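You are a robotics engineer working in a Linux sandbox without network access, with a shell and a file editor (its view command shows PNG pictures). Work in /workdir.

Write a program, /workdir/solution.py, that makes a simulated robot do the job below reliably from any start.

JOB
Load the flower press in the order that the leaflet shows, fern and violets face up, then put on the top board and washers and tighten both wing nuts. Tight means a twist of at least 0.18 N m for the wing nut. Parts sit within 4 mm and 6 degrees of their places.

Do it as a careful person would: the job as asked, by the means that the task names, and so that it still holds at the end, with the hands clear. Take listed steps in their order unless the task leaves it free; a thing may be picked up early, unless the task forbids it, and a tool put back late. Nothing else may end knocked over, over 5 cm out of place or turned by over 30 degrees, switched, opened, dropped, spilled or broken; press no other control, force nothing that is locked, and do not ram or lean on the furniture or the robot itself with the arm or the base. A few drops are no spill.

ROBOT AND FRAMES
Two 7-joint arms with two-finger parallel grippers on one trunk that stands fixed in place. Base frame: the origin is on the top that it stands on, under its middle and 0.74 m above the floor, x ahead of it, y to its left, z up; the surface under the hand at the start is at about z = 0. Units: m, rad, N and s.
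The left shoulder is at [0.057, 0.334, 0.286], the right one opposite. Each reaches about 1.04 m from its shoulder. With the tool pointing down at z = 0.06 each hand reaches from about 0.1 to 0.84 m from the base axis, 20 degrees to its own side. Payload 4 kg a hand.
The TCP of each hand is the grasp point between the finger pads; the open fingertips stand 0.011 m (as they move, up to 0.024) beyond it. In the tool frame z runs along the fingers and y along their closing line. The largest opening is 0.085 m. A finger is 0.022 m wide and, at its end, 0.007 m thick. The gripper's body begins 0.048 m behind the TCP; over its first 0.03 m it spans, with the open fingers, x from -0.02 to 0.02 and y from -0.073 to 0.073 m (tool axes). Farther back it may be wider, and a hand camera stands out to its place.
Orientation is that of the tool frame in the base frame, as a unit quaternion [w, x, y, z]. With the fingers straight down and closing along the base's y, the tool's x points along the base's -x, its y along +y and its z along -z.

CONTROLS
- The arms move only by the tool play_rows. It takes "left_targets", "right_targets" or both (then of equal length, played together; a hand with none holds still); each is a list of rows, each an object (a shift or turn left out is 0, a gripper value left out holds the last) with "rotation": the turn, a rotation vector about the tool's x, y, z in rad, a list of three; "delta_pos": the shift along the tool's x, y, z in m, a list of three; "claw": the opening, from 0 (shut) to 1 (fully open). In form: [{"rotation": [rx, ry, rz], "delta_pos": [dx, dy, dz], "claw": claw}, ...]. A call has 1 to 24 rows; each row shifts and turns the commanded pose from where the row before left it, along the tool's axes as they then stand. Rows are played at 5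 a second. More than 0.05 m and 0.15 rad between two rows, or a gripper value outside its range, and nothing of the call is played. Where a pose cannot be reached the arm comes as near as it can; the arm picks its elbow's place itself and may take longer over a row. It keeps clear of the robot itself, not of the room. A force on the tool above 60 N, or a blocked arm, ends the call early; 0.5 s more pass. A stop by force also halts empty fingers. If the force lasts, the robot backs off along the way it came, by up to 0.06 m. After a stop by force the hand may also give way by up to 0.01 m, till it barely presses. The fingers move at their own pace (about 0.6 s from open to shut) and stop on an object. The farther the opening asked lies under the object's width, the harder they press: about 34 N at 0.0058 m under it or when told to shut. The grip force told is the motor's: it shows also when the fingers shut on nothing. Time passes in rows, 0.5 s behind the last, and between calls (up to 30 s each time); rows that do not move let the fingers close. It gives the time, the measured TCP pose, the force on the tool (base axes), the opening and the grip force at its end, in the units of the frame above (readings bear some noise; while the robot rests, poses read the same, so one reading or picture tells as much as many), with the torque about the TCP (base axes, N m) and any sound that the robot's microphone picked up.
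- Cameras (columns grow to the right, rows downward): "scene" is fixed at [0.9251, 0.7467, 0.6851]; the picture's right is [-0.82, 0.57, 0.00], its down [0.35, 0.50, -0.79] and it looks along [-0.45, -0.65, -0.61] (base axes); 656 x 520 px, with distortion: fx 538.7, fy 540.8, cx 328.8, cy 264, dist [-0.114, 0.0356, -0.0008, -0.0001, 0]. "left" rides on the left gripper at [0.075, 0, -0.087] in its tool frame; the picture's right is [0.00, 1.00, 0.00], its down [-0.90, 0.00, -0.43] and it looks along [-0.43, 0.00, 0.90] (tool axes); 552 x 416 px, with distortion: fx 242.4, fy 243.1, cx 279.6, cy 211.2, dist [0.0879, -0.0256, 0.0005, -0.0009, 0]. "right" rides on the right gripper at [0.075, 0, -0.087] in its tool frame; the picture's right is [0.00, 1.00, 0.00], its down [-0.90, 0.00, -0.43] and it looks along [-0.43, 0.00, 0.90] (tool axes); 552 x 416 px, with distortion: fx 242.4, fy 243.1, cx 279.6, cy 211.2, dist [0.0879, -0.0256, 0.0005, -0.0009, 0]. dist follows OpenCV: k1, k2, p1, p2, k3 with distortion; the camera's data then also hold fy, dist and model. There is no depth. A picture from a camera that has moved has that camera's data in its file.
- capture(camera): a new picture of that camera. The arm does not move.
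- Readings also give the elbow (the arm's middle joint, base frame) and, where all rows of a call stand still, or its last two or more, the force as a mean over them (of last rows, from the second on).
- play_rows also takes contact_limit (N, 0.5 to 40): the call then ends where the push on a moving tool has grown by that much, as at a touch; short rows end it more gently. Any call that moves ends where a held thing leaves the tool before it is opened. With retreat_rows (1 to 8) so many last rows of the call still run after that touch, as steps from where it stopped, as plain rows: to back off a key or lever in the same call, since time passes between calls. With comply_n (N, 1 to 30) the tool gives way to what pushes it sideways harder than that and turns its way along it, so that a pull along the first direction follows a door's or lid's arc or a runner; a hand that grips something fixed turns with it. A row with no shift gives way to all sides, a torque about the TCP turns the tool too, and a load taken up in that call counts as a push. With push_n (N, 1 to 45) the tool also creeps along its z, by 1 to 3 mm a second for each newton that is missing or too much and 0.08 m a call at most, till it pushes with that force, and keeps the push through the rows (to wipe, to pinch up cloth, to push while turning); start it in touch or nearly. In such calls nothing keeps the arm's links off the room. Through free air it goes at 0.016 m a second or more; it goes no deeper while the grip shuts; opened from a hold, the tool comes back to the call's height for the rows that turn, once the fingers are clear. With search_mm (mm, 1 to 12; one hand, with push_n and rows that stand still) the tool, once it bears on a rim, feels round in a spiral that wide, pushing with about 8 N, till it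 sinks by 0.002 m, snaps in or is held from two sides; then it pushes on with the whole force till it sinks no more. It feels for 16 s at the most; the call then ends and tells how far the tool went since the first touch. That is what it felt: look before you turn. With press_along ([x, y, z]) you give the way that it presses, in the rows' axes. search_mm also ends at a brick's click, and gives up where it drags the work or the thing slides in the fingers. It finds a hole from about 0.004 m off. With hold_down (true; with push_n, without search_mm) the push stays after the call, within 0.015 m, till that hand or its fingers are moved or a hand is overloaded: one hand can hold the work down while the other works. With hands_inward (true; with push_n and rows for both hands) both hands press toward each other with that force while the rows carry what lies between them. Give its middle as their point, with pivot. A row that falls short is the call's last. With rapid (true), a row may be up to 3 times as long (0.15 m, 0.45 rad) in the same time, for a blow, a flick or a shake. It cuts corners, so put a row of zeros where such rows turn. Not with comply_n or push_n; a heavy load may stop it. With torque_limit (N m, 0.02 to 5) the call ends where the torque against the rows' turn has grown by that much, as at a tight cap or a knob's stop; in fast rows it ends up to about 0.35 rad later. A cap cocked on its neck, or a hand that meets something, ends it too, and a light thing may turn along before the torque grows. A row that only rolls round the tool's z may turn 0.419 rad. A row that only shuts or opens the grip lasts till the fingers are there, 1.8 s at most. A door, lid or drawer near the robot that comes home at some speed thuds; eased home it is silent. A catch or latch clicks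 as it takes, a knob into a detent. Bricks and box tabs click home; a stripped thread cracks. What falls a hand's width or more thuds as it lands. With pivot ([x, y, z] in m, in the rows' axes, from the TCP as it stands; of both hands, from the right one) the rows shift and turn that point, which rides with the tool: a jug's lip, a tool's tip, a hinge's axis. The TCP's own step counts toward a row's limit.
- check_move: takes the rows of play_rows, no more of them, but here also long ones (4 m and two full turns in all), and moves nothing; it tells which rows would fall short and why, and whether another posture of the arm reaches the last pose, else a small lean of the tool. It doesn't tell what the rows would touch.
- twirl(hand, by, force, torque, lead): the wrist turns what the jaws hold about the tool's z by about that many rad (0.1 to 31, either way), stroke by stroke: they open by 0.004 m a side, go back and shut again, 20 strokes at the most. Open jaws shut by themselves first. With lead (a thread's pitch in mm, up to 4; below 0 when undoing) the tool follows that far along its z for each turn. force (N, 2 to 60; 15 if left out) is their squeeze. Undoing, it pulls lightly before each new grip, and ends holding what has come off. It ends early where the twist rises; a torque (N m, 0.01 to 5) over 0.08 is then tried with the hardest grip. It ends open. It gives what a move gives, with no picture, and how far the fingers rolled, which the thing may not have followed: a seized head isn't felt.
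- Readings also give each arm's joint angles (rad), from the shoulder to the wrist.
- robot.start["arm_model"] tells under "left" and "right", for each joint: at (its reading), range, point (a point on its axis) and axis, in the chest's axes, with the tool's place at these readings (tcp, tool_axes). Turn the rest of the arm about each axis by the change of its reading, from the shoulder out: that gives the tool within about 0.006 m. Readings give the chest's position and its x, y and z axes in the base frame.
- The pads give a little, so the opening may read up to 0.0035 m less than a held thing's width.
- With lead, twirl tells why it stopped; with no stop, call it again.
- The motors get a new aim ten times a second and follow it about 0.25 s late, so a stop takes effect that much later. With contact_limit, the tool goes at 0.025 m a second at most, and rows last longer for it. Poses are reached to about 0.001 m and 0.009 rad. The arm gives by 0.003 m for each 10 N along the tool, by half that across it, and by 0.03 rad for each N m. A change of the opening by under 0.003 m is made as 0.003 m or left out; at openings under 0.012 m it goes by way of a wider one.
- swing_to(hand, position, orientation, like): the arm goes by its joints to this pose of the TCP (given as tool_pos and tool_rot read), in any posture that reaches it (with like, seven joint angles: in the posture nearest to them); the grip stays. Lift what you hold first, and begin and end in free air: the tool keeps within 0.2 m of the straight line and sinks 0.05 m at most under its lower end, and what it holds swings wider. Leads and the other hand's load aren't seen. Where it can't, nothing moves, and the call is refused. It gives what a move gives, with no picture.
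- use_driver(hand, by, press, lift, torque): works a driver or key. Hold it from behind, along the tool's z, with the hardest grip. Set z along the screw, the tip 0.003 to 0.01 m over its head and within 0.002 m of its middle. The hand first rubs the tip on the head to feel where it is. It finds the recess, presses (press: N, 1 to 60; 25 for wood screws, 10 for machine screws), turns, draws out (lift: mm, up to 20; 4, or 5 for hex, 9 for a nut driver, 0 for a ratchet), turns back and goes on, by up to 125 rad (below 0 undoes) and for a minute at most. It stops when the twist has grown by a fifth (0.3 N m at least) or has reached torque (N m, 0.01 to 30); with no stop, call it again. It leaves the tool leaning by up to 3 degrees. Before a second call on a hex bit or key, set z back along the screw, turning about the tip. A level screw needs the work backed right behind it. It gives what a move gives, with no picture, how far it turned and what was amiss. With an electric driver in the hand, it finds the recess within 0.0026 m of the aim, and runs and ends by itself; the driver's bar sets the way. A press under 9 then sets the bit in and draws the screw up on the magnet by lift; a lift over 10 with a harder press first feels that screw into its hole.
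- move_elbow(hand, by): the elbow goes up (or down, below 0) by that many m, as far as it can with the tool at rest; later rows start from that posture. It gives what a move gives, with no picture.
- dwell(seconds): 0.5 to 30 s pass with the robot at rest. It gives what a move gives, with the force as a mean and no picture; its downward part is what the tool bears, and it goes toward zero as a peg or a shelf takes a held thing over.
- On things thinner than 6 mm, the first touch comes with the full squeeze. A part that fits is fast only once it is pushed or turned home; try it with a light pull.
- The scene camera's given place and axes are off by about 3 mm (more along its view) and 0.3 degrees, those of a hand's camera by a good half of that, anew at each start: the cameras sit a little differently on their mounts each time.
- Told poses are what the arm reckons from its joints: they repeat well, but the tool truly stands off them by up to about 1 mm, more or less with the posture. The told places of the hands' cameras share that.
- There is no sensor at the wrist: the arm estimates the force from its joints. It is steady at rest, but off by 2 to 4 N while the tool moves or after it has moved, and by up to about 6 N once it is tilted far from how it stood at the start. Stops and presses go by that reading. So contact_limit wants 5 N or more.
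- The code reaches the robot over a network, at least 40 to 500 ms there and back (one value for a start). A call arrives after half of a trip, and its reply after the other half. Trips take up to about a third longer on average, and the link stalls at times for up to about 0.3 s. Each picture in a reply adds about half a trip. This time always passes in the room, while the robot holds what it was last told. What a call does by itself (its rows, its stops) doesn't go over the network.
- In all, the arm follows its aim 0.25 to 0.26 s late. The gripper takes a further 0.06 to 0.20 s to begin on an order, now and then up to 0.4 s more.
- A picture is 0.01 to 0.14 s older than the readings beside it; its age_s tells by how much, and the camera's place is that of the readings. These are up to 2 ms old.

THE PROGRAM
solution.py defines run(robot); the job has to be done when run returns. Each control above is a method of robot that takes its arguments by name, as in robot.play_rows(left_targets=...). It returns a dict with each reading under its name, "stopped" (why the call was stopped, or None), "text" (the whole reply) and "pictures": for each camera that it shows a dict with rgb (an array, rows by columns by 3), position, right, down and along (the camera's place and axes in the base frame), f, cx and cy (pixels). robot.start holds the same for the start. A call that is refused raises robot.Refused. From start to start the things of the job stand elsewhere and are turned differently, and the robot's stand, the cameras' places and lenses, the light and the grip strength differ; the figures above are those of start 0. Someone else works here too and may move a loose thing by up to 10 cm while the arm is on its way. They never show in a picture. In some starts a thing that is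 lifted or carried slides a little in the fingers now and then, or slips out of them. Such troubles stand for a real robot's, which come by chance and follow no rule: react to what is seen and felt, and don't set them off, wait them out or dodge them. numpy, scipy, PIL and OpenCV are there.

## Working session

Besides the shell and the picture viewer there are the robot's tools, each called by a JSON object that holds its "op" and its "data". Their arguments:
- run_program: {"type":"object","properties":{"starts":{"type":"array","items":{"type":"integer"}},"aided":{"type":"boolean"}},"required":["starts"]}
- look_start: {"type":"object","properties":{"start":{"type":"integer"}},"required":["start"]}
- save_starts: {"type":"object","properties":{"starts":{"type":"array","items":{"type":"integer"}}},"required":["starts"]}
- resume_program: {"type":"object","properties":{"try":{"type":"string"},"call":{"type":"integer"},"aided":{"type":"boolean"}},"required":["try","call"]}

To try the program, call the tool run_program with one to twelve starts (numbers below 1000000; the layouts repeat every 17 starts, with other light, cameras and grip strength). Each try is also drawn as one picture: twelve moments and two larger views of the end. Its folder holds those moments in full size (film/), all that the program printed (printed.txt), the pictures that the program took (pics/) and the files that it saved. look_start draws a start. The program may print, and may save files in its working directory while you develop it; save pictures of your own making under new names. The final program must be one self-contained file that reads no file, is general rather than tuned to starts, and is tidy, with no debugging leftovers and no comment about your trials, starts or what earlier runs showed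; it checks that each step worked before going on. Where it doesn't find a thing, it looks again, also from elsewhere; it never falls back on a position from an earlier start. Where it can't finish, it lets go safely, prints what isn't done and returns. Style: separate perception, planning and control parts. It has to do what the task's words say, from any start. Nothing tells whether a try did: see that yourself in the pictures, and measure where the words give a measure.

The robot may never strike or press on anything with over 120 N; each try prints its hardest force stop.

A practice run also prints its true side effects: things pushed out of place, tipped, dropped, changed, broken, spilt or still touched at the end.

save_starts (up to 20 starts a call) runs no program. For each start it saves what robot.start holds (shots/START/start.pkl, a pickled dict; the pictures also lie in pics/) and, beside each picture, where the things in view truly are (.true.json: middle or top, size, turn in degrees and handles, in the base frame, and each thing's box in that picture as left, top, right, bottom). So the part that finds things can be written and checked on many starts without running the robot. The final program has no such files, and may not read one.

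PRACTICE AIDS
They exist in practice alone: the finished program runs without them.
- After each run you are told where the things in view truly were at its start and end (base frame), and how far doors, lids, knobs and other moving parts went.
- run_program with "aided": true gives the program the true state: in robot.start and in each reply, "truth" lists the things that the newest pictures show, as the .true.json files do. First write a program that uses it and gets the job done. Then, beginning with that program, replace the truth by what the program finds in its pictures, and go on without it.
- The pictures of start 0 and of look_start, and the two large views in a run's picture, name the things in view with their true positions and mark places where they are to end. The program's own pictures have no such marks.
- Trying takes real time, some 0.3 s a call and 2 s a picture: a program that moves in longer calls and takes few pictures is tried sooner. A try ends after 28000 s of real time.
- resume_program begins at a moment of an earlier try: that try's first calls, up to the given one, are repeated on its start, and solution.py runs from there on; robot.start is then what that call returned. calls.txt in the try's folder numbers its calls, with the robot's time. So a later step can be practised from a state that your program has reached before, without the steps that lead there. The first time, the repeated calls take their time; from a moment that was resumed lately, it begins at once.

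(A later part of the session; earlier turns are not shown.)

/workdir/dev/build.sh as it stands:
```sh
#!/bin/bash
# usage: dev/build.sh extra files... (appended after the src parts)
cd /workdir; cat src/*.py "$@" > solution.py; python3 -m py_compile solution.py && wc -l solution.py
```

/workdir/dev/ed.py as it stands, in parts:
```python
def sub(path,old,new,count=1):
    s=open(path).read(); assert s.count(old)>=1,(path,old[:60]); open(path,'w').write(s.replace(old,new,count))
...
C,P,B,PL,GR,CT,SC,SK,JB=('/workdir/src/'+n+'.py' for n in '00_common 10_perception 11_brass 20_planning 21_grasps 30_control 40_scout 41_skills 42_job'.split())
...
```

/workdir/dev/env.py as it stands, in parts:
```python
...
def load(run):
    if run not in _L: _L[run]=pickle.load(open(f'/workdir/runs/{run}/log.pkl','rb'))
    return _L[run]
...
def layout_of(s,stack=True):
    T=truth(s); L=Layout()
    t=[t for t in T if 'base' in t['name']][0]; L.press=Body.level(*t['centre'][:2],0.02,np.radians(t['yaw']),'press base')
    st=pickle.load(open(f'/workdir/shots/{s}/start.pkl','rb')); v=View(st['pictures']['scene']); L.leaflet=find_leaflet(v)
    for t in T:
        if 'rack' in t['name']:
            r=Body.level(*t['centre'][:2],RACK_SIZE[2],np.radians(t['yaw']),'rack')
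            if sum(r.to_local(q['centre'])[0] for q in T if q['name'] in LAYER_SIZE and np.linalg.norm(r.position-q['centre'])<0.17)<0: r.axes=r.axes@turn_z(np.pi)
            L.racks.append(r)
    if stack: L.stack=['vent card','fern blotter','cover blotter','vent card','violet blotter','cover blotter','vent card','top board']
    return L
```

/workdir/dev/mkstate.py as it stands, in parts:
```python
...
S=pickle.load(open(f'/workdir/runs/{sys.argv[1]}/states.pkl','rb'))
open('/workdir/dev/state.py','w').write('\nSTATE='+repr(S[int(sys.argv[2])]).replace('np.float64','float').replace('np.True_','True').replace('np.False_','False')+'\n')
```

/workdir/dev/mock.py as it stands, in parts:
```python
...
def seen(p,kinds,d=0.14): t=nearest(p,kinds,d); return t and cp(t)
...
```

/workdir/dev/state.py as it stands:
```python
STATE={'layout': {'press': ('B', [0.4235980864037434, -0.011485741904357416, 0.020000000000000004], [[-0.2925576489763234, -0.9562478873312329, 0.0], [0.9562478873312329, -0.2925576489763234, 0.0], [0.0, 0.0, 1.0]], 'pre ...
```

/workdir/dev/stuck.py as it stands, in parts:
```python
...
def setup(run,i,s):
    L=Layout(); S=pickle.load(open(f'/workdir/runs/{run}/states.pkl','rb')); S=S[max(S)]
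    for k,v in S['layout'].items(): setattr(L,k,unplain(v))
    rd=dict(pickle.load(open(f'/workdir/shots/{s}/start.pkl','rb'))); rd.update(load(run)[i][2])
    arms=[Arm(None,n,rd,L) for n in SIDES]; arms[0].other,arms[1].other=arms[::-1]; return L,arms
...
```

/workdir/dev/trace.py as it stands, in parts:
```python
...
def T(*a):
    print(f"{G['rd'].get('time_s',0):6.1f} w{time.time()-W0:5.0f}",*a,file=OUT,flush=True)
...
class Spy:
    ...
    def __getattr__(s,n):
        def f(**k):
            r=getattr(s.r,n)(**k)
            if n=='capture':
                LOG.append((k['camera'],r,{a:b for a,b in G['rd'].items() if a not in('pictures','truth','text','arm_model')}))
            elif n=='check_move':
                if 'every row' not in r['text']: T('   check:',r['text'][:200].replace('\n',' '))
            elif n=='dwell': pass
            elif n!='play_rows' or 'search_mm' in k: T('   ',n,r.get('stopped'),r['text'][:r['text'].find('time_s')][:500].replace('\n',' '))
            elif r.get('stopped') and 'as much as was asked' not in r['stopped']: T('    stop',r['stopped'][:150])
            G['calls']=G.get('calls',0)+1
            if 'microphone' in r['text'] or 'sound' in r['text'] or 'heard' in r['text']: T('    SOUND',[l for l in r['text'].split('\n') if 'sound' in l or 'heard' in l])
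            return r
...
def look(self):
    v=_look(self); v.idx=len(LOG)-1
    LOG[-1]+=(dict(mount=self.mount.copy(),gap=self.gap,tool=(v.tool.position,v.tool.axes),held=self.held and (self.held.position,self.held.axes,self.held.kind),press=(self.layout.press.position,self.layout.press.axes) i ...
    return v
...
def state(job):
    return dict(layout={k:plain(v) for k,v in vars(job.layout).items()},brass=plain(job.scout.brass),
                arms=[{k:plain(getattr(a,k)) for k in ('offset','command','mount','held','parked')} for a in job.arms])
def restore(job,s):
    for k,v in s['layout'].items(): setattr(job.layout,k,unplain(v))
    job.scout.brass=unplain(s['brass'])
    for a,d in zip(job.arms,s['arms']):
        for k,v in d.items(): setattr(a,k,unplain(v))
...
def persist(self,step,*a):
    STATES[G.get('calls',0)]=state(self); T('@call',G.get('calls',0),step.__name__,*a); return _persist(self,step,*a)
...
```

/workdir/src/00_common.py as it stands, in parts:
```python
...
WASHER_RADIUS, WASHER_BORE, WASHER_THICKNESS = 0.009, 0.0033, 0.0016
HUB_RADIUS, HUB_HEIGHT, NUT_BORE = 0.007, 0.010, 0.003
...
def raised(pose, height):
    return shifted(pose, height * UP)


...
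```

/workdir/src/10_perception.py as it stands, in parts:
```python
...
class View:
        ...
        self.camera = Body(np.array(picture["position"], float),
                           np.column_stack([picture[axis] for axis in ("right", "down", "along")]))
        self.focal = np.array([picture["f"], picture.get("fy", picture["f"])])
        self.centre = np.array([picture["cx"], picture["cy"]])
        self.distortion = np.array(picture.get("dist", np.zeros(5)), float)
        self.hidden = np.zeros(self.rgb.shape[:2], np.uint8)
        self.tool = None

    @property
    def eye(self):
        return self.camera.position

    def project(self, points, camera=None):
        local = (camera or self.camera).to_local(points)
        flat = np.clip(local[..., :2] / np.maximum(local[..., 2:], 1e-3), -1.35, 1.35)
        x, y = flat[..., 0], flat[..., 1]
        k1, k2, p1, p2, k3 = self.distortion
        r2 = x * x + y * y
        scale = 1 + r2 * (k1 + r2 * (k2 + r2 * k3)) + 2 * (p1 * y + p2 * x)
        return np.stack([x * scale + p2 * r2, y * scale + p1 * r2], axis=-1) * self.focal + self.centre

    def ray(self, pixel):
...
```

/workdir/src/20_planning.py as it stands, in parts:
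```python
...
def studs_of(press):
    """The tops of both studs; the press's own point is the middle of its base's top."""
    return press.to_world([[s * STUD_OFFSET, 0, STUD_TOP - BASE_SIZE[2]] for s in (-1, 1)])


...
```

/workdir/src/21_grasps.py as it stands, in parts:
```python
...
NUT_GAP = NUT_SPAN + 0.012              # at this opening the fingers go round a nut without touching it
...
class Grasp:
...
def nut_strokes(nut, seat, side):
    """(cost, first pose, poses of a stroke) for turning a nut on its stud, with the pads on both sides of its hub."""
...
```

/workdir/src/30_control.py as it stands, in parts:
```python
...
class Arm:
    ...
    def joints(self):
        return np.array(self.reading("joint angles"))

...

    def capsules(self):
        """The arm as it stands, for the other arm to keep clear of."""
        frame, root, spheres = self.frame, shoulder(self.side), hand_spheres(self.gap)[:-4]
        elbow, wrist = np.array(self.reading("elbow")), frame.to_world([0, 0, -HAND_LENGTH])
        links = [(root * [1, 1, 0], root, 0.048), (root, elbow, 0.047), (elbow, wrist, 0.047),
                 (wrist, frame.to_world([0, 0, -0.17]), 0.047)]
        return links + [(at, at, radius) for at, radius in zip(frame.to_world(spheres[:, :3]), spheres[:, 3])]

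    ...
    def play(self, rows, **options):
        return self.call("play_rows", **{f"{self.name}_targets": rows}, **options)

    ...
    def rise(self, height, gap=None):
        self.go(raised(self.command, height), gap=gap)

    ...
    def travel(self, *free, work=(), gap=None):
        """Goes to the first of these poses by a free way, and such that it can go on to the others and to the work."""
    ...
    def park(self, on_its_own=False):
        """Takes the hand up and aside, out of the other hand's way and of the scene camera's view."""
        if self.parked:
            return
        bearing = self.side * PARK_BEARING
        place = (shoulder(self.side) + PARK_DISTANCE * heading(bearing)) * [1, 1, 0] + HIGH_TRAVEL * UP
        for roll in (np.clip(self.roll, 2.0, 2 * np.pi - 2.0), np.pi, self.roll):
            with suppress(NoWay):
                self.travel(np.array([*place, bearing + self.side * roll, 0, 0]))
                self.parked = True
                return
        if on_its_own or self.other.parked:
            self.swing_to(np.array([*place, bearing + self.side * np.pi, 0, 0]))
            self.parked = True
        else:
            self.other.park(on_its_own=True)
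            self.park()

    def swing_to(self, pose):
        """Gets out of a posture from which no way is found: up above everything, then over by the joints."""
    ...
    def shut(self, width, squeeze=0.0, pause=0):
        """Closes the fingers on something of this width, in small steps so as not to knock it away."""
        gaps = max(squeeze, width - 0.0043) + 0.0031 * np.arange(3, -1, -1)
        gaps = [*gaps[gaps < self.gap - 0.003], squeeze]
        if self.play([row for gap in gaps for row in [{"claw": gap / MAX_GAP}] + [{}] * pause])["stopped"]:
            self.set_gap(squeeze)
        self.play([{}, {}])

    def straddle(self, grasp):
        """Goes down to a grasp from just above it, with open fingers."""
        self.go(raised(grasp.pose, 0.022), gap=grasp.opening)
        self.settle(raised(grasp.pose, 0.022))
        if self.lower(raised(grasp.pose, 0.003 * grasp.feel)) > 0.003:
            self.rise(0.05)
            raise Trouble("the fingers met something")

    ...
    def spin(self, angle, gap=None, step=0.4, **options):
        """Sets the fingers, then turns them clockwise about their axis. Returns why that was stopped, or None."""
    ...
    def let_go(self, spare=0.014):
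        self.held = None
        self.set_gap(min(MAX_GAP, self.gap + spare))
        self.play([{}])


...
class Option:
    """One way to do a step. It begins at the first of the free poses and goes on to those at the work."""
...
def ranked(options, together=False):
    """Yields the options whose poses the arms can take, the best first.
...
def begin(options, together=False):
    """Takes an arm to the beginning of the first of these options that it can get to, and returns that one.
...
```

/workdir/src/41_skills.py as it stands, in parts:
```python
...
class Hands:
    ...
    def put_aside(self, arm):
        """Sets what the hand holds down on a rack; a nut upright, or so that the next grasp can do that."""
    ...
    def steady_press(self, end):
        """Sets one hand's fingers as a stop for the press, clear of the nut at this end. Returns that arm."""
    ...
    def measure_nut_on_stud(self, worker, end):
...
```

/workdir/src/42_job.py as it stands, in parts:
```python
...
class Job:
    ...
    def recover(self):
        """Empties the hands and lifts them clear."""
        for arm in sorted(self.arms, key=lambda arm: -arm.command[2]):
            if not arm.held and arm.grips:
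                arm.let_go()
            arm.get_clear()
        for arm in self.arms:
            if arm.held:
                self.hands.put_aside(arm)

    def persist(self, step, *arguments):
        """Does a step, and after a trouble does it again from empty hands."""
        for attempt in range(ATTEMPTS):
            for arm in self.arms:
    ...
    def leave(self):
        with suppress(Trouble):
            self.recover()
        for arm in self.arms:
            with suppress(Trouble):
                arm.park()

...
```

```bash
cd /workdir && cat > /tmp/j.py <<'EOF'
import pickle,numpy as np,glob
np.set_printoptions(precision=2,suppress=True,linewidth=200)
A=[]
for f in sorted(glob.glob('/workdir/runs/046_*/log.pkl')):
    L=pickle.load(open(f,'rb')); seen=set()
    for e in L:
        r=e[2]
        for a in ('left','right'):
            if r[a+'_tool_pos'][2]>0.34 and abs(r[a+'_tool_pos'][1])>0.58:
                k=(a,*np.round(r[a+'_joint angles'][:5],1))
                if k not in seen: seen.add(k); A.append((f[-12:-8],a,r['time_s'],np.array(r[a+'_joint angles'])))
    del L
A.sort(key=lambda x:x[3][0]); print(len(A))
for x in A[:8]+A[8:-25:15]+A[-25:]: print(*x)
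EOF
python3 /tmp/j.py; grep -n "LEAST_BENDS" src/*.py | head -2; sed -n '/^class Planner/,$p' src/20_planning.py
```

```text
124
1717 right 476.4 [-1.09  0.18 -0.35  1.5   0.07  1.47  1.08]
1712 right 550.1 [-1.09  0.18 -0.34  1.5   0.06  1.47  1.09]
1720 right 432.9 [-1.06  0.18 -0.3   1.5   0.06  1.48  1.09]
1719 right 545.7 [-0.92  0.18 -0.12  1.49  0.02  1.48  1.14]
1720 right 13.6 [-0.9   0.17 -0.1   1.51  0.01  1.47  1.14]
1714 left 389.3 [-0.9   0.17 -0.11  1.5   0.02  1.47  1.13]
1714 right 14.0 [-0.87  0.16 -0.06  1.51  0.01  1.47  1.15]
1712 right 11.8 [-0.86  0.17 -0.05  1.5   0.    1.48  1.15]
1716 left 14.0 [-0.82  0.16 -0.01  1.51  0.    1.47  1.15]
1719 left 15.7 [-0.64  0.16  0.21  1.52 -0.04  1.47  1.19]
1716 right 87.1 [-0.47  0.17  0.42  1.51 -0.07  1.48  1.23]
1721 right 487.3 [-0.32  0.17  0.6   1.52 -0.09  1.48 -1.02]
1712 right 492.3 [-0.15  0.19  0.81  1.53 -0.14  1.49 -0.33]
1720 left 749.6 [-0.05  0.21  0.95  1.53 -0.17  1.49  0.17]
1716 right 803.7 [-0.01  0.22  1.02  1.54 -0.19  1.49 -0.9 ]
1715 left 33.0 [ 0.    0.22  1.04  1.54 -0.19  1.49 -0.9 ]
1721 left 40.0 [ 0.01  0.23  1.06  1.53 -0.2   1.5  -0.9 ]
1722 left 433.1 [ 0.01  0.22  1.05  1.53 -0.2   1.49 -0.9 ]
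1718 left 37.3 [ 0.02  0.23  1.07  1.54 -0.2   1.5  -0.89]
1714 right 716.0 [ 0.03  0.23  1.08  1.54 -0.2   1.5  -0.52]
1723 right 521.5 [ 0.04  0.23  1.09  1.53 -0.21  1.5  -0.88]
1714 left 37.0 [ 0.04  0.24  1.09  1.53 -0.21  1.5  -0.88]
1716 right 509.6 [ 0.04  0.24  1.12  1.54 -0.22  1.5  -0.84]
1723 left 37.3 [ 0.04  0.24  1.1   1.53 -0.21  1.5  -0.87]
1719 left 44.4 [ 0.05  0.23  1.1   1.54 -0.21  1.5  -0.88]
1719 left 39.0 [ 0.05  0.23  1.1   1.54 -0.21  1.5  -0.88]
1713 left 35.8 [ 0.06  0.24  1.12  1.54 -0.21  1.5  -0.87]
1714 left 696.6 [ 0.06  0.23  1.12  1.54 -0.21  1.5  -0.18]
1716 left 38.9 [ 0.09  0.27  1.19  1.53 -0.24  1.51 -0.84]
1714 right 78.6 [ 0.09  0.24  1.17  1.54 -0.22  1.5  -0.82]
1722 left 38.6 [ 0.12  0.28  1.24  1.53 -0.27  1.52 -0.67]
1712 left 580.3 [ 0.2   0.37  1.46  1.54 -0.37  1.56  1.59]
1717 left 39.2 [ 1.34 -0.63  1.42  1.53  0.63  1.69 -1.81]
1717 left 254.1 [ 1.35 -0.65  1.4   1.53  0.65  1.71 -1.83]
1717 left 286.7 [ 1.35 -0.65  1.4   1.53  0.65  1.71 -1.83]
1717 left 208.2 [ 1.35 -0.65  1.4   1.53  0.65  1.71 -1.83]
1717 left 384.8 [ 1.56 -0.21  2.24  1.54  0.17  1.47 -1.26]
1717 left 1033.7 [ 1.65 -0.2   2.38  1.53  0.13  1.47 -1.21]
1717 left 14.5 [ 1.77 -0.18  2.52  1.52  0.1   1.47  1.1 ]
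1717 left 575.1 [ 1.85 -0.16  2.64  1.52  0.08  1.47 -1.15]
src/20_planning.py:10:LEAST_BENDS = np.array([0.07, 0.18])    # with shoulder or wrist any straighter, the joints may flip over
src/20_planning.py:99:        least, elbows = np.where(joints[[1, 5]] > 0, np.minimum(LEAST_BENDS, joints[[1, 5]] - 0.02), -np.inf), []
class Planner:
    """Plans for one arm, with the other arm standing still."""
    side: int
    kinematics: Kinematics
    layout: Layout
    other_arm: list = field(default_factory=list)   # capsules (end, end, radius)
    gap: float = MAX_GAP
    load: Body = None                               # a carried layer, in tool axes

    def clearance(self, poses, at_work=False, elbows=None):
        """For each pose, the room that is left beyond the safety margins; negative is too near.

        At work, the fingers are meant to be among the things on the table and are not checked.
        """
        poses = np.atleast_2d(poses)
        spheres = hand_spheres(self.gap)
        if self.load:
            along = np.linspace(-1, 1, 4) * (LAYER_SIZE[self.load.kind][0] / 2 - 0.018)
            spheres = np.vstack([[(*self.load.to_world([x, 0, 0.003]), 0.032) for x in along], spheres])
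        fingers = 8 if self.load else 4
        hand = poses[:, None, :3] + np.einsum("nij,kj->nki", tool_axes(poses), spheres[:, :3])
        elbow, wrist = reference_posture(self.side, poses)[:2]
        elbow, root = elbow if elbows is None else elbows, shoulder(self.side)
        links = [wrist + share * (elbow - wrist) for share in (0.2, 0.4, 0.6, 0.8, 1.0)]
        links += [elbow + share * (root - elbow) for share in (0.25, 0.5)]
        points = np.concatenate([hand, np.stack(links, axis=1)], axis=1)
        radii = np.concatenate([spheres[:, 3], np.full(len(links), 0.047)])

        room = np.full(points.shape[:2], np.inf)
        fixed = [(np.array([-0.01, 0, 0.0]), np.array([-0.01, 0, 0.06]), 0.058),
                 (np.array([-0.01, 0, 0.0]), np.array([-0.10, 0, 0.9]), 0.03)]
        for a, b, radius in fixed + self.other_arm:
            room = np.minimum(room, capsule_distance(points, a, b, radius) - 0.012)
        own = np.minimum(capsule_distance(hand, root * [1, 1, 0], root, 0.048),
                         [capsule_distance(h, root, e, 0.047) for h, e in zip(hand, elbow)])
        room[:, :len(spheres)] = np.minimum(room[:, :len(spheres)], own - 0.012)
        if self.layout.leaflet is not None:
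            room = np.minimum(room, leaflet_distance(points, self.layout.leaflet) - 0.014)
        low = self.low_things(points) - 0.004
        low[:, :fingers if at_work else fingers - 4] = np.inf
        return (np.minimum(room, low) - radii).min(axis=1)

    def low_things(self, points):
        layout = self.layout
        distance = points[..., 2] - layout.floor
        for rack in layout.racks:
            distance = np.minimum(distance, box_distance(points, rack, [RACK_SIZE[0] / 2, RACK_SIZE[1] / 2, 0.008]))
        for layer in layout.layers:
            half = np.array(LAYER_SIZE[layer.kind]) * [0.5, 0.5, 0]
            distance = np.minimum(distance, box_distance(points, layer, half))
        if layout.press is not None:
            for half in ([0.098, 0.038, 0.002], [0.098, 0.028, layout.stack_top - BASE_SIZE[2] + 0.004]):
                distance = np.minimum(distance, box_distance(points, layout.press, half))
            for stud in studs_of(layout.press):
                distance = np.minimum(distance, capsule_distance(points, stud - 0.02 * UP, stud, 0.012))
        return distance

    def in_reach(self, poses):
        _, _, reach, bend, _ = reference_posture(self.side, np.atleast_2d(poses))
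        return ((reach > REACH_RANGE[0]) & (reach < REACH_RANGE[1]) & (upper_arm_lean(self.side, poses) > 0.1)
                & (bend > WRIST_BEND_RANGE[0]) & (bend < WRIST_BEND_RANGE[1]))

    def allows(self, poses, at_work=False):
        """Whether the arm can take all these poses."""
        return bool(self.in_reach(poses).all() and self.clearance(poses, at_work).min() > 0)

    def effort(self, start, roll, goals):
        """About how many rows it takes from start, where the hand's roll is roll, through these goals.

        The roll runs from 0 to a full turn, which is the last joint's range.
        """
        rolls = reference_posture(self.side, np.array(goals))[4] % (2 * np.pi)
        legs = np.diff([start, *goals], axis=0)
        swings = np.hypot(np.diff(rolls, prepend=roll), legs[:, 4])
        cramped = max(0.0, np.abs(rolls - np.pi).max() - 2.5)
        return np.maximum(np.linalg.norm(legs[:, :3], axis=1) / ROW_SHIFT, swings / ROW_TURN).sum() + 25 * cramped

    def passage(self, waypoints, joints, slack, at_work=False):
        """The joint angles at the end of these waypoints, or None if the way is not free."""
        poses = path_poses(waypoints, 0.025, 0.15)
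        if self.clearance(poses, at_work).min() < slack:
            return None
        followed = self.kinematics.follow(joints, poses)
        return followed[0] if followed and self.clearance(poses, at_work, followed[1]).min() > slack - 0.006 else None

    def detours(self, start, end):
        """Lists of waypoints that may lead from start to end. A pitch that the two share is kept."""
        ways = [[]] + [[raised(pose, max(0.0, height - pose[2])) for pose in (start, end)]
                       for height in (TRAVEL_HEIGHT, 0.2, HIGH_TRAVEL)]
        level, pitch = max(start[2], end[2], TRAVEL_HEIGHT), end[4] * (abs(start[4] - end[4]) < 0.04)
        for place in itertools.product((0.3, 0.42, 0.55), (-0.36, -0.18, 0.0, 0.18, 0.36), (level, HIGH_TRAVEL)):
            early, late = (np.array([*place, pose[3], pitch, 0]) for pose in (start, end))
            if self.in_reach(early)[0]:
                ways += [[(early + late) / 2], [early], [late], [early, late],
                         [raised(start, place[2] - start[2]), (early + late) / 2, raised(end, place[2] - end[2])]]
        way_out, way_in = self.step_out(start), self.step_out(end)
        return ways + [way_out + way + way_in for way in ways if way_out or way_in]

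    def step_out(self, pose):
        """For a cramped pose, a list with the roomiest pose near it; else an empty one."""
        around = [backed(pose, 0.08)] + [shifted(pose, shift) for up in (0.0, 0.05) for shift in ring(0.06, up, 8)]
        room = np.where(self.in_reach(around), self.clearance(around), -np.inf)
        return [around[room.argmax()]] * int(self.clearance(pose)[0] < min(0.02, room.max()))

    def routes(self, start, joints, goal, tries=12):
        """Yields free ways from start to goal, the quickest first, each with the joint angles at its end."""
        def is_free(way):
            poses = path_poses(way, 0.04, 0.3)
            return upper_arm_lean(self.side, poses).min() > least_lean and self.clearance(poses).min() > slack

        slack = min(0.0, self.clearance([start, goal]).min() - 0.001)
        least_lean = min(0.06, upper_arm_lean(self.side, [start, goal]).min() - 0.01)
        bearings = [np.arctan2(*(pose[:3] - shoulder(self.side))[1::-1]) for pose in (start, goal)]
        options = []
        for winding in (-1, 0, 1):
            end = np.array([*goal[:3], start[3] + wrap(goal[3] - start[3]) + 2 * np.pi * winding, *goal[4:]])
            last_joint = abs(joints[6] - self.side * (end[3] - start[3] - wrap(bearings[1] - bearings[0])))
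            if last_joint < np.pi + 1.6:
                ways = sorted(([start, *way, end] for way in self.detours(start, end)), key=path_cost)
                free = itertools.islice(filter(is_free, ways), tries)
                options.append(zip(itertools.repeat(25 * max(0.0, last_joint - 2.5)), free))
        for _, way in heapq.merge(*options, key=lambda option: option[0] + path_cost(option[1])):
            end_joints = self.passage(way, joints, slack)
            if end_joints is not None:
                yield way[1:], end_joints

    def can_work(self, start, joints, work):
        """Whether the arm gets from start straight through these poses among the things on the table."""
        waypoints = list(itertools.accumulate(work, near_to, initial=start))
        slack = min(0.0, self.clearance(waypoints, at_work=True).min()) - 0.004
        return self.passage(waypoints, joints, slack, at_work=True) is not None

    def approaches(self, start, joints, free, work):
        """Yields ways to the first of the free poses from which the arm can go on to the others and do the work."""
        for way, end_joints in itertools.islice(self.routes(start, joints, free[0]), 4):
            if (next(self.approaches(way[-1], end_joints, free[1:], work), None) if free[1:]
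                    else self.can_work(way[-1], end_joints, work)):
                yield way


def footprint(kind, inset=0.003):
    """Points on the underside of a layer or a washer, a little in from its rim."""
    if kind == "washer":
        return ring(WASHER_RADIUS - inset, 0)
    length, width, thickness = LAYER_SIZE[kind]
    return np.array([(x * (length / 2 - inset), y * (width / 2 - inset), -thickness)
                     for x in np.linspace(-1, 1, 25) for y in np.linspace(-1, 1, 6)])


def studs_of(press):
    """The tops of both studs; the press's own point is the middle of its base's top."""
    return press.to_world([[s * STUD_OFFSET, 0, STUD_TOP - BASE_SIZE[2]] for s in (-1, 1)])


def leg_rows(a, b, shift=ROW_SHIFT, swing=ROW_TURN):
    tilting = np.abs(b[4:] - a[4:]).sum()
    return max(np.linalg.norm(b[:3] - a[:3]) / shift, np.hypot(b[3] - a[3], tilting) / swing)


def path_rows(waypoints):
    return sum(leg_rows(a, b) for a, b in zip(waypoints, waypoints[1:]))


def path_cost(waypoints):
    return path_rows(waypoints) + 2 * len(waypoints)


def path_poses(waypoints, shift=ROW_SHIFT, swing=ROW_TURN):
    """The waypoints with evenly spaced poses between them."""
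    poses = [waypoints[0][None]]
    for a, b in zip(waypoints, waypoints[1:]):
        steps = int(np.ceil(leg_rows(a, b, shift, swing) - 1e-6))
        poses.append(np.linspace(a, b, steps + 1)[1:])
    return np.vstack(poses)


def viewpoint(target, distance, yaw, pitch):
    """The tool pose at which the hand's camera looks at target from that distance."""
    pose = np.array([0, 0, 0, yaw, pitch, 0.0])
    return shifted(pose, target - tool_axes(pose) @ (CAMERA_OFFSET + distance * CAMERA_AXIS))
```

```bash
cd /workdir && cat dev/state.py; cat dev/ed.py; sed -n 1,193p src/00_common.py | head -90; grep -n "FEELING_TURN\b" src/*.py | head -3; grep -n "NUT_GAP =\|STOP_GAP =" src/*.py
```

```text
STATE={'layout': {'press': ('B', [0.4235980864037434, -0.011485741904357416, 0.020000000000000004], [[-0.2925576489763234, -0.9562478873312329, 0.0], [0.9562478873312329, -0.2925576489763234, 0.0], [0.0, 0.0, 1.0]], 'press base', 1.0), 'leaflet': ('B', [0.3296010927975661, 0.1720878250148759, 0.0], [[0.7112007208893008, -0.35149450017266937, 0.608806332880091], [0.7029890003453388, 0.3556003604446503, -0.6159178914799406], [0.0, 0.8660254037844387, 0.4999999999999999]], 'leaflet', 0.8855075240135193), 'racks': [('B', [0.2689366734182593, -0.17731895395216904, 0.006], [[0.7072849551962974, -0.7069285622698885, 0.0], [0.7069285622698884, 0.7072849551962974, 0.0], [0.0, 0.0, 1.0]], 'rack', 0.9375), ('B', [0.6505528425493261, 0.20891685056265483, 0.006], [[-0.7662376924764482, 0.6425572337374841, 0.0], [-0.6425572337374842, -0.7662376924764482, 0.0], [0.0, 0.0, 1.0]], 'rack', 1.0)], 'layers': [], 'stack': ['vent card', 'fern blotter', 'cover blotter', 'vent card', 'violet blotter', 'cover blotter', 'vent card', 'top board'], 'pegs': [('A', [0.707786566685109, 0.30825055777812865,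 0.0182]), ('A', [0.16398602325195882, -0.22447245862678541, 0.0182])], 'floor': 0.0}, 'brass': [('B', [0.9058921390263945, 0.11177924480847473, 0.00350000000000001], [[1.0, 0.0, 0.0], [0.0, 1.0, 0.0], [0.0, 0.0, 1.0]], 'wing nut', 0.4925472140312195)], 'arms': [{'offset': ('A', [0.00048202750442175035, 0.0004240654083691388, 6.301387990435836e-05]), 'command': ('A', [0.40339202750442177, 0.055464065408369144, 0.11521113756443827, 1.864475643145802, -0.17417293245920074, 0.002870282983289174]), 'mount': ('A', [0.0008802090167411309, -0.00046602585455177175, -6.0349874512802086e-05, 0.000477690164281787, 0.0006034662673154004, 0.00028665768891111593]), 'held': None, 'parked': False}, {'offset': ('A', [-0.001303324327942737, -0.0008228733544827808, -0.00026880255960654714]), 'command': ('A', [0.32261186306004386, -0.6058901174732164, 0.35768807769635413, -2.95493868114136, 0.0019603084938873525, 0.001622231234226268]), 'mount': ('A', [0.0012332486916683677, 0.001141101804830452, -0.007821082989881543, 0.0002748598989274888, 0.0006720742244071007, 2.7151107584561067e-05]), 'held': None, 'parked': True}]}
def sub(path,old,new,count=1):
    s=open(path).read(); assert s.count(old)>=1,(path,old[:60]); open(path,'w').write(s.replace(old,new,count))
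def between(path,a,b,new):
    s=open(path).read(); i=s.index(a); j=s.index(b,i+1) if b else len(s); open(path,'w').write(s[:i]+new+s[j:])
C,P,B,PL,GR,CT,SC,SK,JB=('/workdir/src/'+n+'.py' for n in '00_common 10_perception 11_brass 20_planning 21_grasps 30_control 40_scout 41_skills 42_job'.split())
TR='/workdir/dev/trace.py'
"""Load a flower press as its leaflet shows and tighten both wing nuts.

The file has four parts: perception (pictures to poses), planning (reach, clearance, routes and
grasps), control (arm motions) and the job, which strings them together and checks every step.

Lengths are in metres and angles in radians. A tool pose is the vector (x, y, z, yaw, pitch, roll):
with all angles zero the fingers point straight down and the hand's camera is on the robot's side of
them; a positive pitch lifts that camera.
"""
import copy
import heapq
import itertools
from contextlib import suppress
from dataclasses import dataclass, field
from functools import cache, cached_property

import cv2
import numpy as np
from scipy import ndimage
from scipy.optimize import least_squares, linear_sum_assignment, linprog, minimize
from scipy.spatial.transform import Rotation

# ======================================================================================
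# Dimensions and small helpers
# ======================================================================================

BASE_SIZE = (0.196, 0.076, 0.020)
STUD_OFFSET = 0.072                 # from the middle of the press to each stud
STUD_RADIUS, STUD_TOP = 0.003, 0.064
RACK_SIZE = (0.260, 0.316, 0.006)   # the plate; its rails run along the second axis
RAIL_TOP, RAIL_WIDTH = 0.014, 0.010
RAILS = (0.071, -0.019)             # from the middle of the plate
RAILS_MIDDLE = sum(RAILS) / 2
PEG_COLLAR = 0.0142                 # the height at which a washer lies on its peg
LEAFLET_WIDTH, LEAFLET_LENGTH, LEAFLET_LEAN = 0.42, 0.305, np.radians(30)
LAYER_SIZE = {"vent card": (0.172, 0.050, 0.003),
              "fern blotter": (0.172, 0.050, 0.002),
              "violet blotter": (0.172, 0.050, 0.002),
              "cover blotter": (0.172, 0.050, 0.002),
              "top board": (0.196, 0.054, 0.012)}
LAYER_COUNT = {"vent card": 3, "cover blotter": 2, "fern blotter": 1, "violet blotter": 1, "top board": 1}
SETTLING = 0.0001                   # a stacked layer adds this much less than its thickness
FULL_STACK = sum((LAYER_SIZE[kind][2] - SETTLING) * count for kind, count in LAYER_COUNT.items())
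WASHER_RADIUS, WASHER_BORE, WASHER_THICKNESS = 0.009, 0.0033, 0.0016
HUB_RADIUS, HUB_HEIGHT, NUT_BORE = 0.007, 0.010, 0.003
NUT_SPAN, NUT_HEIGHT, WING_THICKNESS = 0.036, 0.019, 0.003
WING_OUTLINE = np.array([(5.7, 1.8), (12.2, 4.3), (18.0, 12.0), (17.8, 17.0), (14.3, 19.0),
                         (9.3, 16.2), (5.7, 9.7)]) / 1000     # (out from the axis, up from the foot)
WING_TIP_HEIGHT = 0.0145            # middle of the flat on a wing's tip
FREE_RUN = 0.007                    # a nut slides this far onto its stud before the thread takes

SIDES = {"left": 1, "right": -1}
MAX_GAP = 0.085
PAD_HALF_WIDTH = 0.011
CAMERA_OFFSET = np.array([0.0751, 0.0, -0.0875])
CAMERA_AXIS = np.array([-0.4302, 0.0, 0.9027])
UP = np.array([0.0, 0.0, 1.0])


class Trouble(Exception):
    """A step did not work out; the caller may look again and retry it."""


class NoWay(Trouble):
    """An arm cannot get to a pose; it has not moved."""


class NotThere(Trouble):
    """A closer look does not show the thing that was expected."""


class BadGrip(Trouble):
    """A thing does not sit in the fingers as it should."""


def wrap(angle, period=2 * np.pi):
    return (angle + period / 2) % period - period / 2


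def same_way_round(yaw, like):
    """This yaw or its opposite, whichever is nearer to like."""
    return like + wrap(yaw - like, np.pi)


def unit(vector):
    return vector / np.maximum(np.linalg.norm(vector, axis=-1, keepdims=True), 1e-12)


def heading(angle):
    return np.array([np.cos(angle), np.sin(angle), 0.0])
src/21_grasps.py:19:FEELING_TURN = 0.6                      # how far the hand turns on to feel whether a nut is tight
src/21_grasps.py:368:        stroke = [np.array([*hub, last + angle, 0, 0]) for angle in np.linspace(np.pi, -FEELING_TURN, 8)]
src/30_control.py:328:                if self.feels_tight(self.command[3] - last_yaw + FEELING_TURN, np.median(idle)):
src/21_grasps.py:17:STOP_GAP = 0.006
src/21_grasps.py:18:NUT_GAP = NUT_SPAN + 0.012              # at this opening the fingers go round a nut without touching it
```

```bash
cd /workdir && cp -r src src_bak9 && cat > /tmp/e.py <<'EOF'
exec(open('/workdir/dev/ed.py').read())
sub(CT,'''        for roll in (np.clip(self.roll, 2.0, 2 * np.pi - 2.0), np.pi, self.roll):
            with suppress(NoWay):
                self.travel(np.array([*place, bearing + self.side * roll, 0, 0]))
                self.parked = True
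                return
        if on_its_own or self.other.parked:
            self.swing_to(np.array([*place, bearing + self.side * np.pi, 0, 0]))
            self.parked = True
''','''        poses = [np.array([*place, bearing + self.side * roll, 0, 0])
                 for roll in (np.clip(self.roll, 2.0, 2 * np.pi - 2.0), np.pi, self.roll)]
        for pose in poses:
            with suppress(NoWay):
                self.travel(pose)
                if self.flipped:
                    with suppress(Trouble):
                        self.swing_to(poses[1])
                self.parked = True
                return
        if on_its_own or self.other.parked:
            self.swing_to(poses[1])
            self.parked = True
''')
sub(CT,'''    def capsules(self):''','''    @property
    def flipped(self):
        """Whether the shoulder or the wrist bends the other way round, which leaves the joints little play."""
        return self.joints[[1, 5]].min() < 0

    def capsules(self):''')
sub(JB,'''            if arm.held:
                self.hands.put_aside(arm)

''','''            if arm.held:
                self.hands.put_aside(arm)
            if arm.flipped:
                arm.park()

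''')
EOF
python3 /tmp/e.py; cat > dev/mkres.py <<'EOF'
"""usage: mkres.py run call -> dev/state.py with STATE and MODEL"""
import sys,pickle,re
run,call=sys.argv[1],int(sys.argv[2]); s=int(run.split('start')[1])%17
S=pickle.load(open(f'/workdir/runs/{run}/states.pkl','rb'))[call]; st=pickle.load(open(f'/workdir/shots/{s}/start.pkl','rb'))
open('/workdir/dev/state.py','w').write('\nSTATE='+re.sub(r'np\.(float64|int64)','',repr(S))+'\nMODEL='+repr(st['arm_model'])+'''
def resumed(robot):
    robot.start={'arm_model':MODEL,**robot.start}
    job=Job(robot); restore(job,STATE); job.order=['x']
    for a in job.arms: a.command=a.pose
    return job
''')
EOF
python3 dev/mkres.py 046_start1712 469; cat > dev/exp14.py <<'EOF'

def tru(w,end):
    w.look(); L=w.layout; ts=LOG[-1][1].get('truth',[]); s=studs_of(L.press)[end]
    n=[t for t in ts if t['name']=='wing nut' and np.linalg.norm(np.array(t['centre'][:2])-s[:2])<0.03]; p=[t for t in ts if t['name']=='press base']
    if n and not G.get('shown'): G['shown']=1; T('RAW',n)
    return round((n[0]['yaw']-p[0]['yaw'])%360,1) if n and p else None
def refeel(self,end,limit=0.4):
    hands=self.hands; self.recover(); worker=hands.steady_press(end).other
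    nut=hands.measure_nut_on_stud(worker,end)
    strokes=nut_strokes(nut,self.layout.stack_top+WASHER_THICKNESS,worker.side)
    option=begin(ranked([Option(worker,[raised(first,0.04)],stroke,cost+60*(first[3]-stroke[-1][3]<1.6),NUT_GAP,first) for cost,first,stroke in strokes],together=True),together=True)
    worker.straddle(Grasp(option.detail,2*HUB_RADIUS,NUT_GAP))
    worker.spin(-0.24); idle=[]
    for k in range(6): worker.spin(0.04); idle.append(worker.twist)
    a0=tru(worker,end); worker.shut(2*HUB_RADIUS); tw=[]; i0=np.mean(idle)
    for k in range(24):
        worker.spin(0.06); tw.append((round(worker.twist-i0,2),tru(worker,end)))
        if tw[-1][0]>limit: break
    worker.call('dwell',seconds=2); later=worker.twist-i0
    worker.let_go(NUT_GAP-worker.gap); worker.command=worker.pose; worker.rise(0.06)
    T('REFEEL',end,'idle',idle,'from',a0,' '.join(f'{a}@{b}' for a,b in tw),'later',round(later,2),'to',tru(worker,end))
    with suppress(Trouble): worker.park()
def main(robot):
    job=resumed(robot)
    job.persist(job.tighten,0); refeel(job,0); job.persist(job.tighten,1)
    for e in (1,0,1,0): refeel(job,e)
    for k in range(2): job.arms[0].call('dwell',seconds=30)
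    for e in (0,1): refeel(job,e)
    job.leave()
G['main']=main
EOF
dev/build.sh dev/trace.py dev/state.py dev/exp14.py
```

```text
3005 solution.py
```

{"op": "resume_program", "data": {"try": "046_start1712", "call": 469, "aided": true}}

```text
start 1712: the program ran to its end; ended at 1311 s after 539 calls; force stops 0; side effects: none; picture: runs/047_start1712/film.png
truly, at the start (base frame, m): press base middle [0.486, -0.013, 0.032], turned 3.0 degrees; vent card middle [0.636, -0.22, 0.016], turned 85.0 degrees; fern blotter middle [0.489, 0.236, 0.015], turned 93.0 degrees; cover blotter middle [0.472, -0.206, 0.015], turned 85.0 degrees; vent card middle [0.391, -0.199, 0.016], turned 85.0 degrees; violet blotter middle [0.554, -0.213, 0.015], turned 85.0 degrees; cover blotter middle [0.653, 0.245, 0.015], turned 93.0 degrees; vent card middle [0.571, 0.24, 0.016], turned 93.0 degrees; top board middle [0.407, 0.231, 0.02], turned 93.0 degrees; washer middle [0.462, -0.339, 0.015], turned 85.0 degrees; washer middle [0.482, 0.369, 0.015], turned 93.0 degrees; wing nut middle [0.51, -0.358, 0.013], turned -25.0 degrees; wing nut middle [0.562, 0.374, 0.016], turned -177.0 degrees; right sheet rack middle [0.528, 0.264, 0.009], turned 93.0 degrees; flower press leaflet middle [0.219, -0.012, 0.133], turned 92.0 degrees; left sheet rack middle [0.511, -0.235, 0.009], turned 85.0 degrees
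truly, at the end (base frame, m): press base middle [0.489, -0.017, 0.032], turned -14.0 degrees; fern blotter middle [0.488, -0.018, 0.024], turned -14.0 degrees; cover blotter middle [0.489, -0.017, 0.033], turned 167.0 degrees; vent card middle [0.489, -0.016, 0.021], turned 166.0 degrees; violet blotter middle [0.489, -0.016, 0.031], turned 166.0 degrees; cover blotter middle [0.488, -0.018, 0.026], turned -14.0 degrees; vent card middle [0.489, -0.018, 0.028], turned -14.0 degrees; top board middle [0.49, -0.017, 0.043], turned 167.0 degrees; washer middle [0.559, -0.034, 0.049], turned -81.0 degrees; wing nut middle [0.559, -0.034, 0.06], turned -127.0 degrees; wing nut middle [0.419, 0.0, 0.06], turned 40.0 degrees
robot time 1311.1 cpu 9 pics 115
```

```bash
cd /workdir; grep -E "REFEEL|RAW|feels_tight|SOUND|!!" runs/047_start1712/trace.txt | cut -c1-520; grep -B4 "feels_tight.*True" runs/047_start1712/trace.txt | sed -E 's/stopped in row.*measured one/STOP/; s/F \[.*//' | cut -c1-160
```

```text
 695.7 w 1179 feels_tight left 1.2217 0.0500 -> False 
 697.8 w 1192 feels_tight left 0.7441 0.0500 -> True 
 734.0 w 1283 RAW [{'name': 'wing nut', 'centre': [0.417, -0.01, 0.06], 'size': [0.036, 0.014, 0.019], 'yaw': 76.0, 'tilt': 0, 'foot_top_z': [0.05, 0.069]}]
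 753.8 w 1383 REFEEL 0 idle [0.07, 0.03, 0.09, 0.0, -0.01, -0.04] from 78.0 -0.02@78.0 -0.02@78.0 -0.13@78.0 -0.15@78.0 0.09@78.0 0.15@78.0 0.11@75.0 0.25@72.0 0.2@69.0 0.14@66.0 0.2@66.0 0.59@66.0 later 0.5 to 65.0
 892.3 w 1872 feels_tight left 0.9190 0.0000 -> True 
 951.3 w 2122 REFEEL 1 idle [0.1, -0.1, -0.04, -0.08, 0.01, -0.11] from 281.0 0.01@279.0 -0.14@276.0 0.12@272.0 0.05@271.0 -0.05@271.0 0.08@271.0 -0.05@271.0 0.03@271.0 0.08@271.0 0.09@269.0 0.02@266.0 0.12@263.0 0.23@259.0 0.26@257.0 0.67@257.0 later 0.36 to 257.0
1011.4 w 2267 REFEEL 0 idle [-0.18, 0.14, 0.11, 0.1, -0.03, -0.1] from 65.0 -0.03@65.0 -0.11@65.0 0.02@65.0 0.02@65.0 0.26@65.0 0.16@65.0 0.17@65.0 0.17@61.0 0.17@59.0 0.39@59.0 0.67@59.0 later 0.49 to 58.0
1068.3 w 2410 REFEEL 1 idle [0.02, 0.06, 0.07, 0.14, 0.14, 0.11] from 256.0 0.08@256.0 0.08@256.0 -0.07@256.0 -0.09@256.0 -0.11@256.0 0.04@256.0 0.1@254.0 0.14@251.0 0.1@248.0 0.27@248.0 0.62@247.0 later 0.34 to 248.0
1128.0 w 2548 REFEEL 0 idle [0.06, 0.04, 0.06, 0.03, -0.02, 0.06] from 58.0 0.01@58.0 -0.13@58.0 -0.07@58.0 0.02@58.0 -0.2@58.0 -0.06@58.0 0.17@57.0 0.56@57.0 later 0.43 to 56.0
1246.9 w 2942 REFEEL 0 idle [0.07, -0.06, -0.02, 0.04, 0.0, 0.01] from 56.0 -0.03@56.0 0.06@56.0 -0.13@56.0 0.22@56.0 -0.1@56.0 -0.01@56.0 0.26@56.0 0.34@54.0 0.7@54.0 later 0.51 to 54.0
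1299.5 w 3074 REFEEL 1 idle [0.26, 0.17, -0.02, 0.04, 0.06, 0.0] from 248.0 -0.03@248.0 -0.16@248.0 0.0@248.0 -0.04@248.0 -0.16@248.0 -0.02@248.0 0.21@247.0 0.59@247.0 later 0.38 to 247.0
 695.7 w 1179 feels_tight left 1.2217 0.0500 -> False 
 695.7 w 1185     stop STOP
 697.0 w 1185 spin left 0.3817 0.0000 -> STOP [416.8 -10.9  78.8][53.2 -0.6 -0.1] gap 0.013 Tz 0.3 
 697.8 w 1192 spin left 0.0800 -> None [417.  -10.7  78.8][49.3 -0.7 -0.1] gap 0.014 Tz 0.66 
 697.8 w 1192 feels_tight left 0.7441 0.0500 -> True 
--
 886.9 w 1862     stop STOP
 890.7 w 1862 spin left 3.1416 0.0000 -> STOP [562.5 -18.7  78.1][78.4 -0.   0.2] gap 0.013 Tz 0.04 
 891.5 w 1867 spin left 0.0800 -> None [562.  -20.7  78.4][74.2  0.1  0.3] gap 0.013 Tz 0.21 
 892.3 w 1872 spin left 0.0800 -> None [562.2 -20.7  78.4][70.   0.1  0.3] gap 0.0137 Tz 0.54 
 892.3 w 1872 feels_tight left 0.9190 0.0000 -> True 
```

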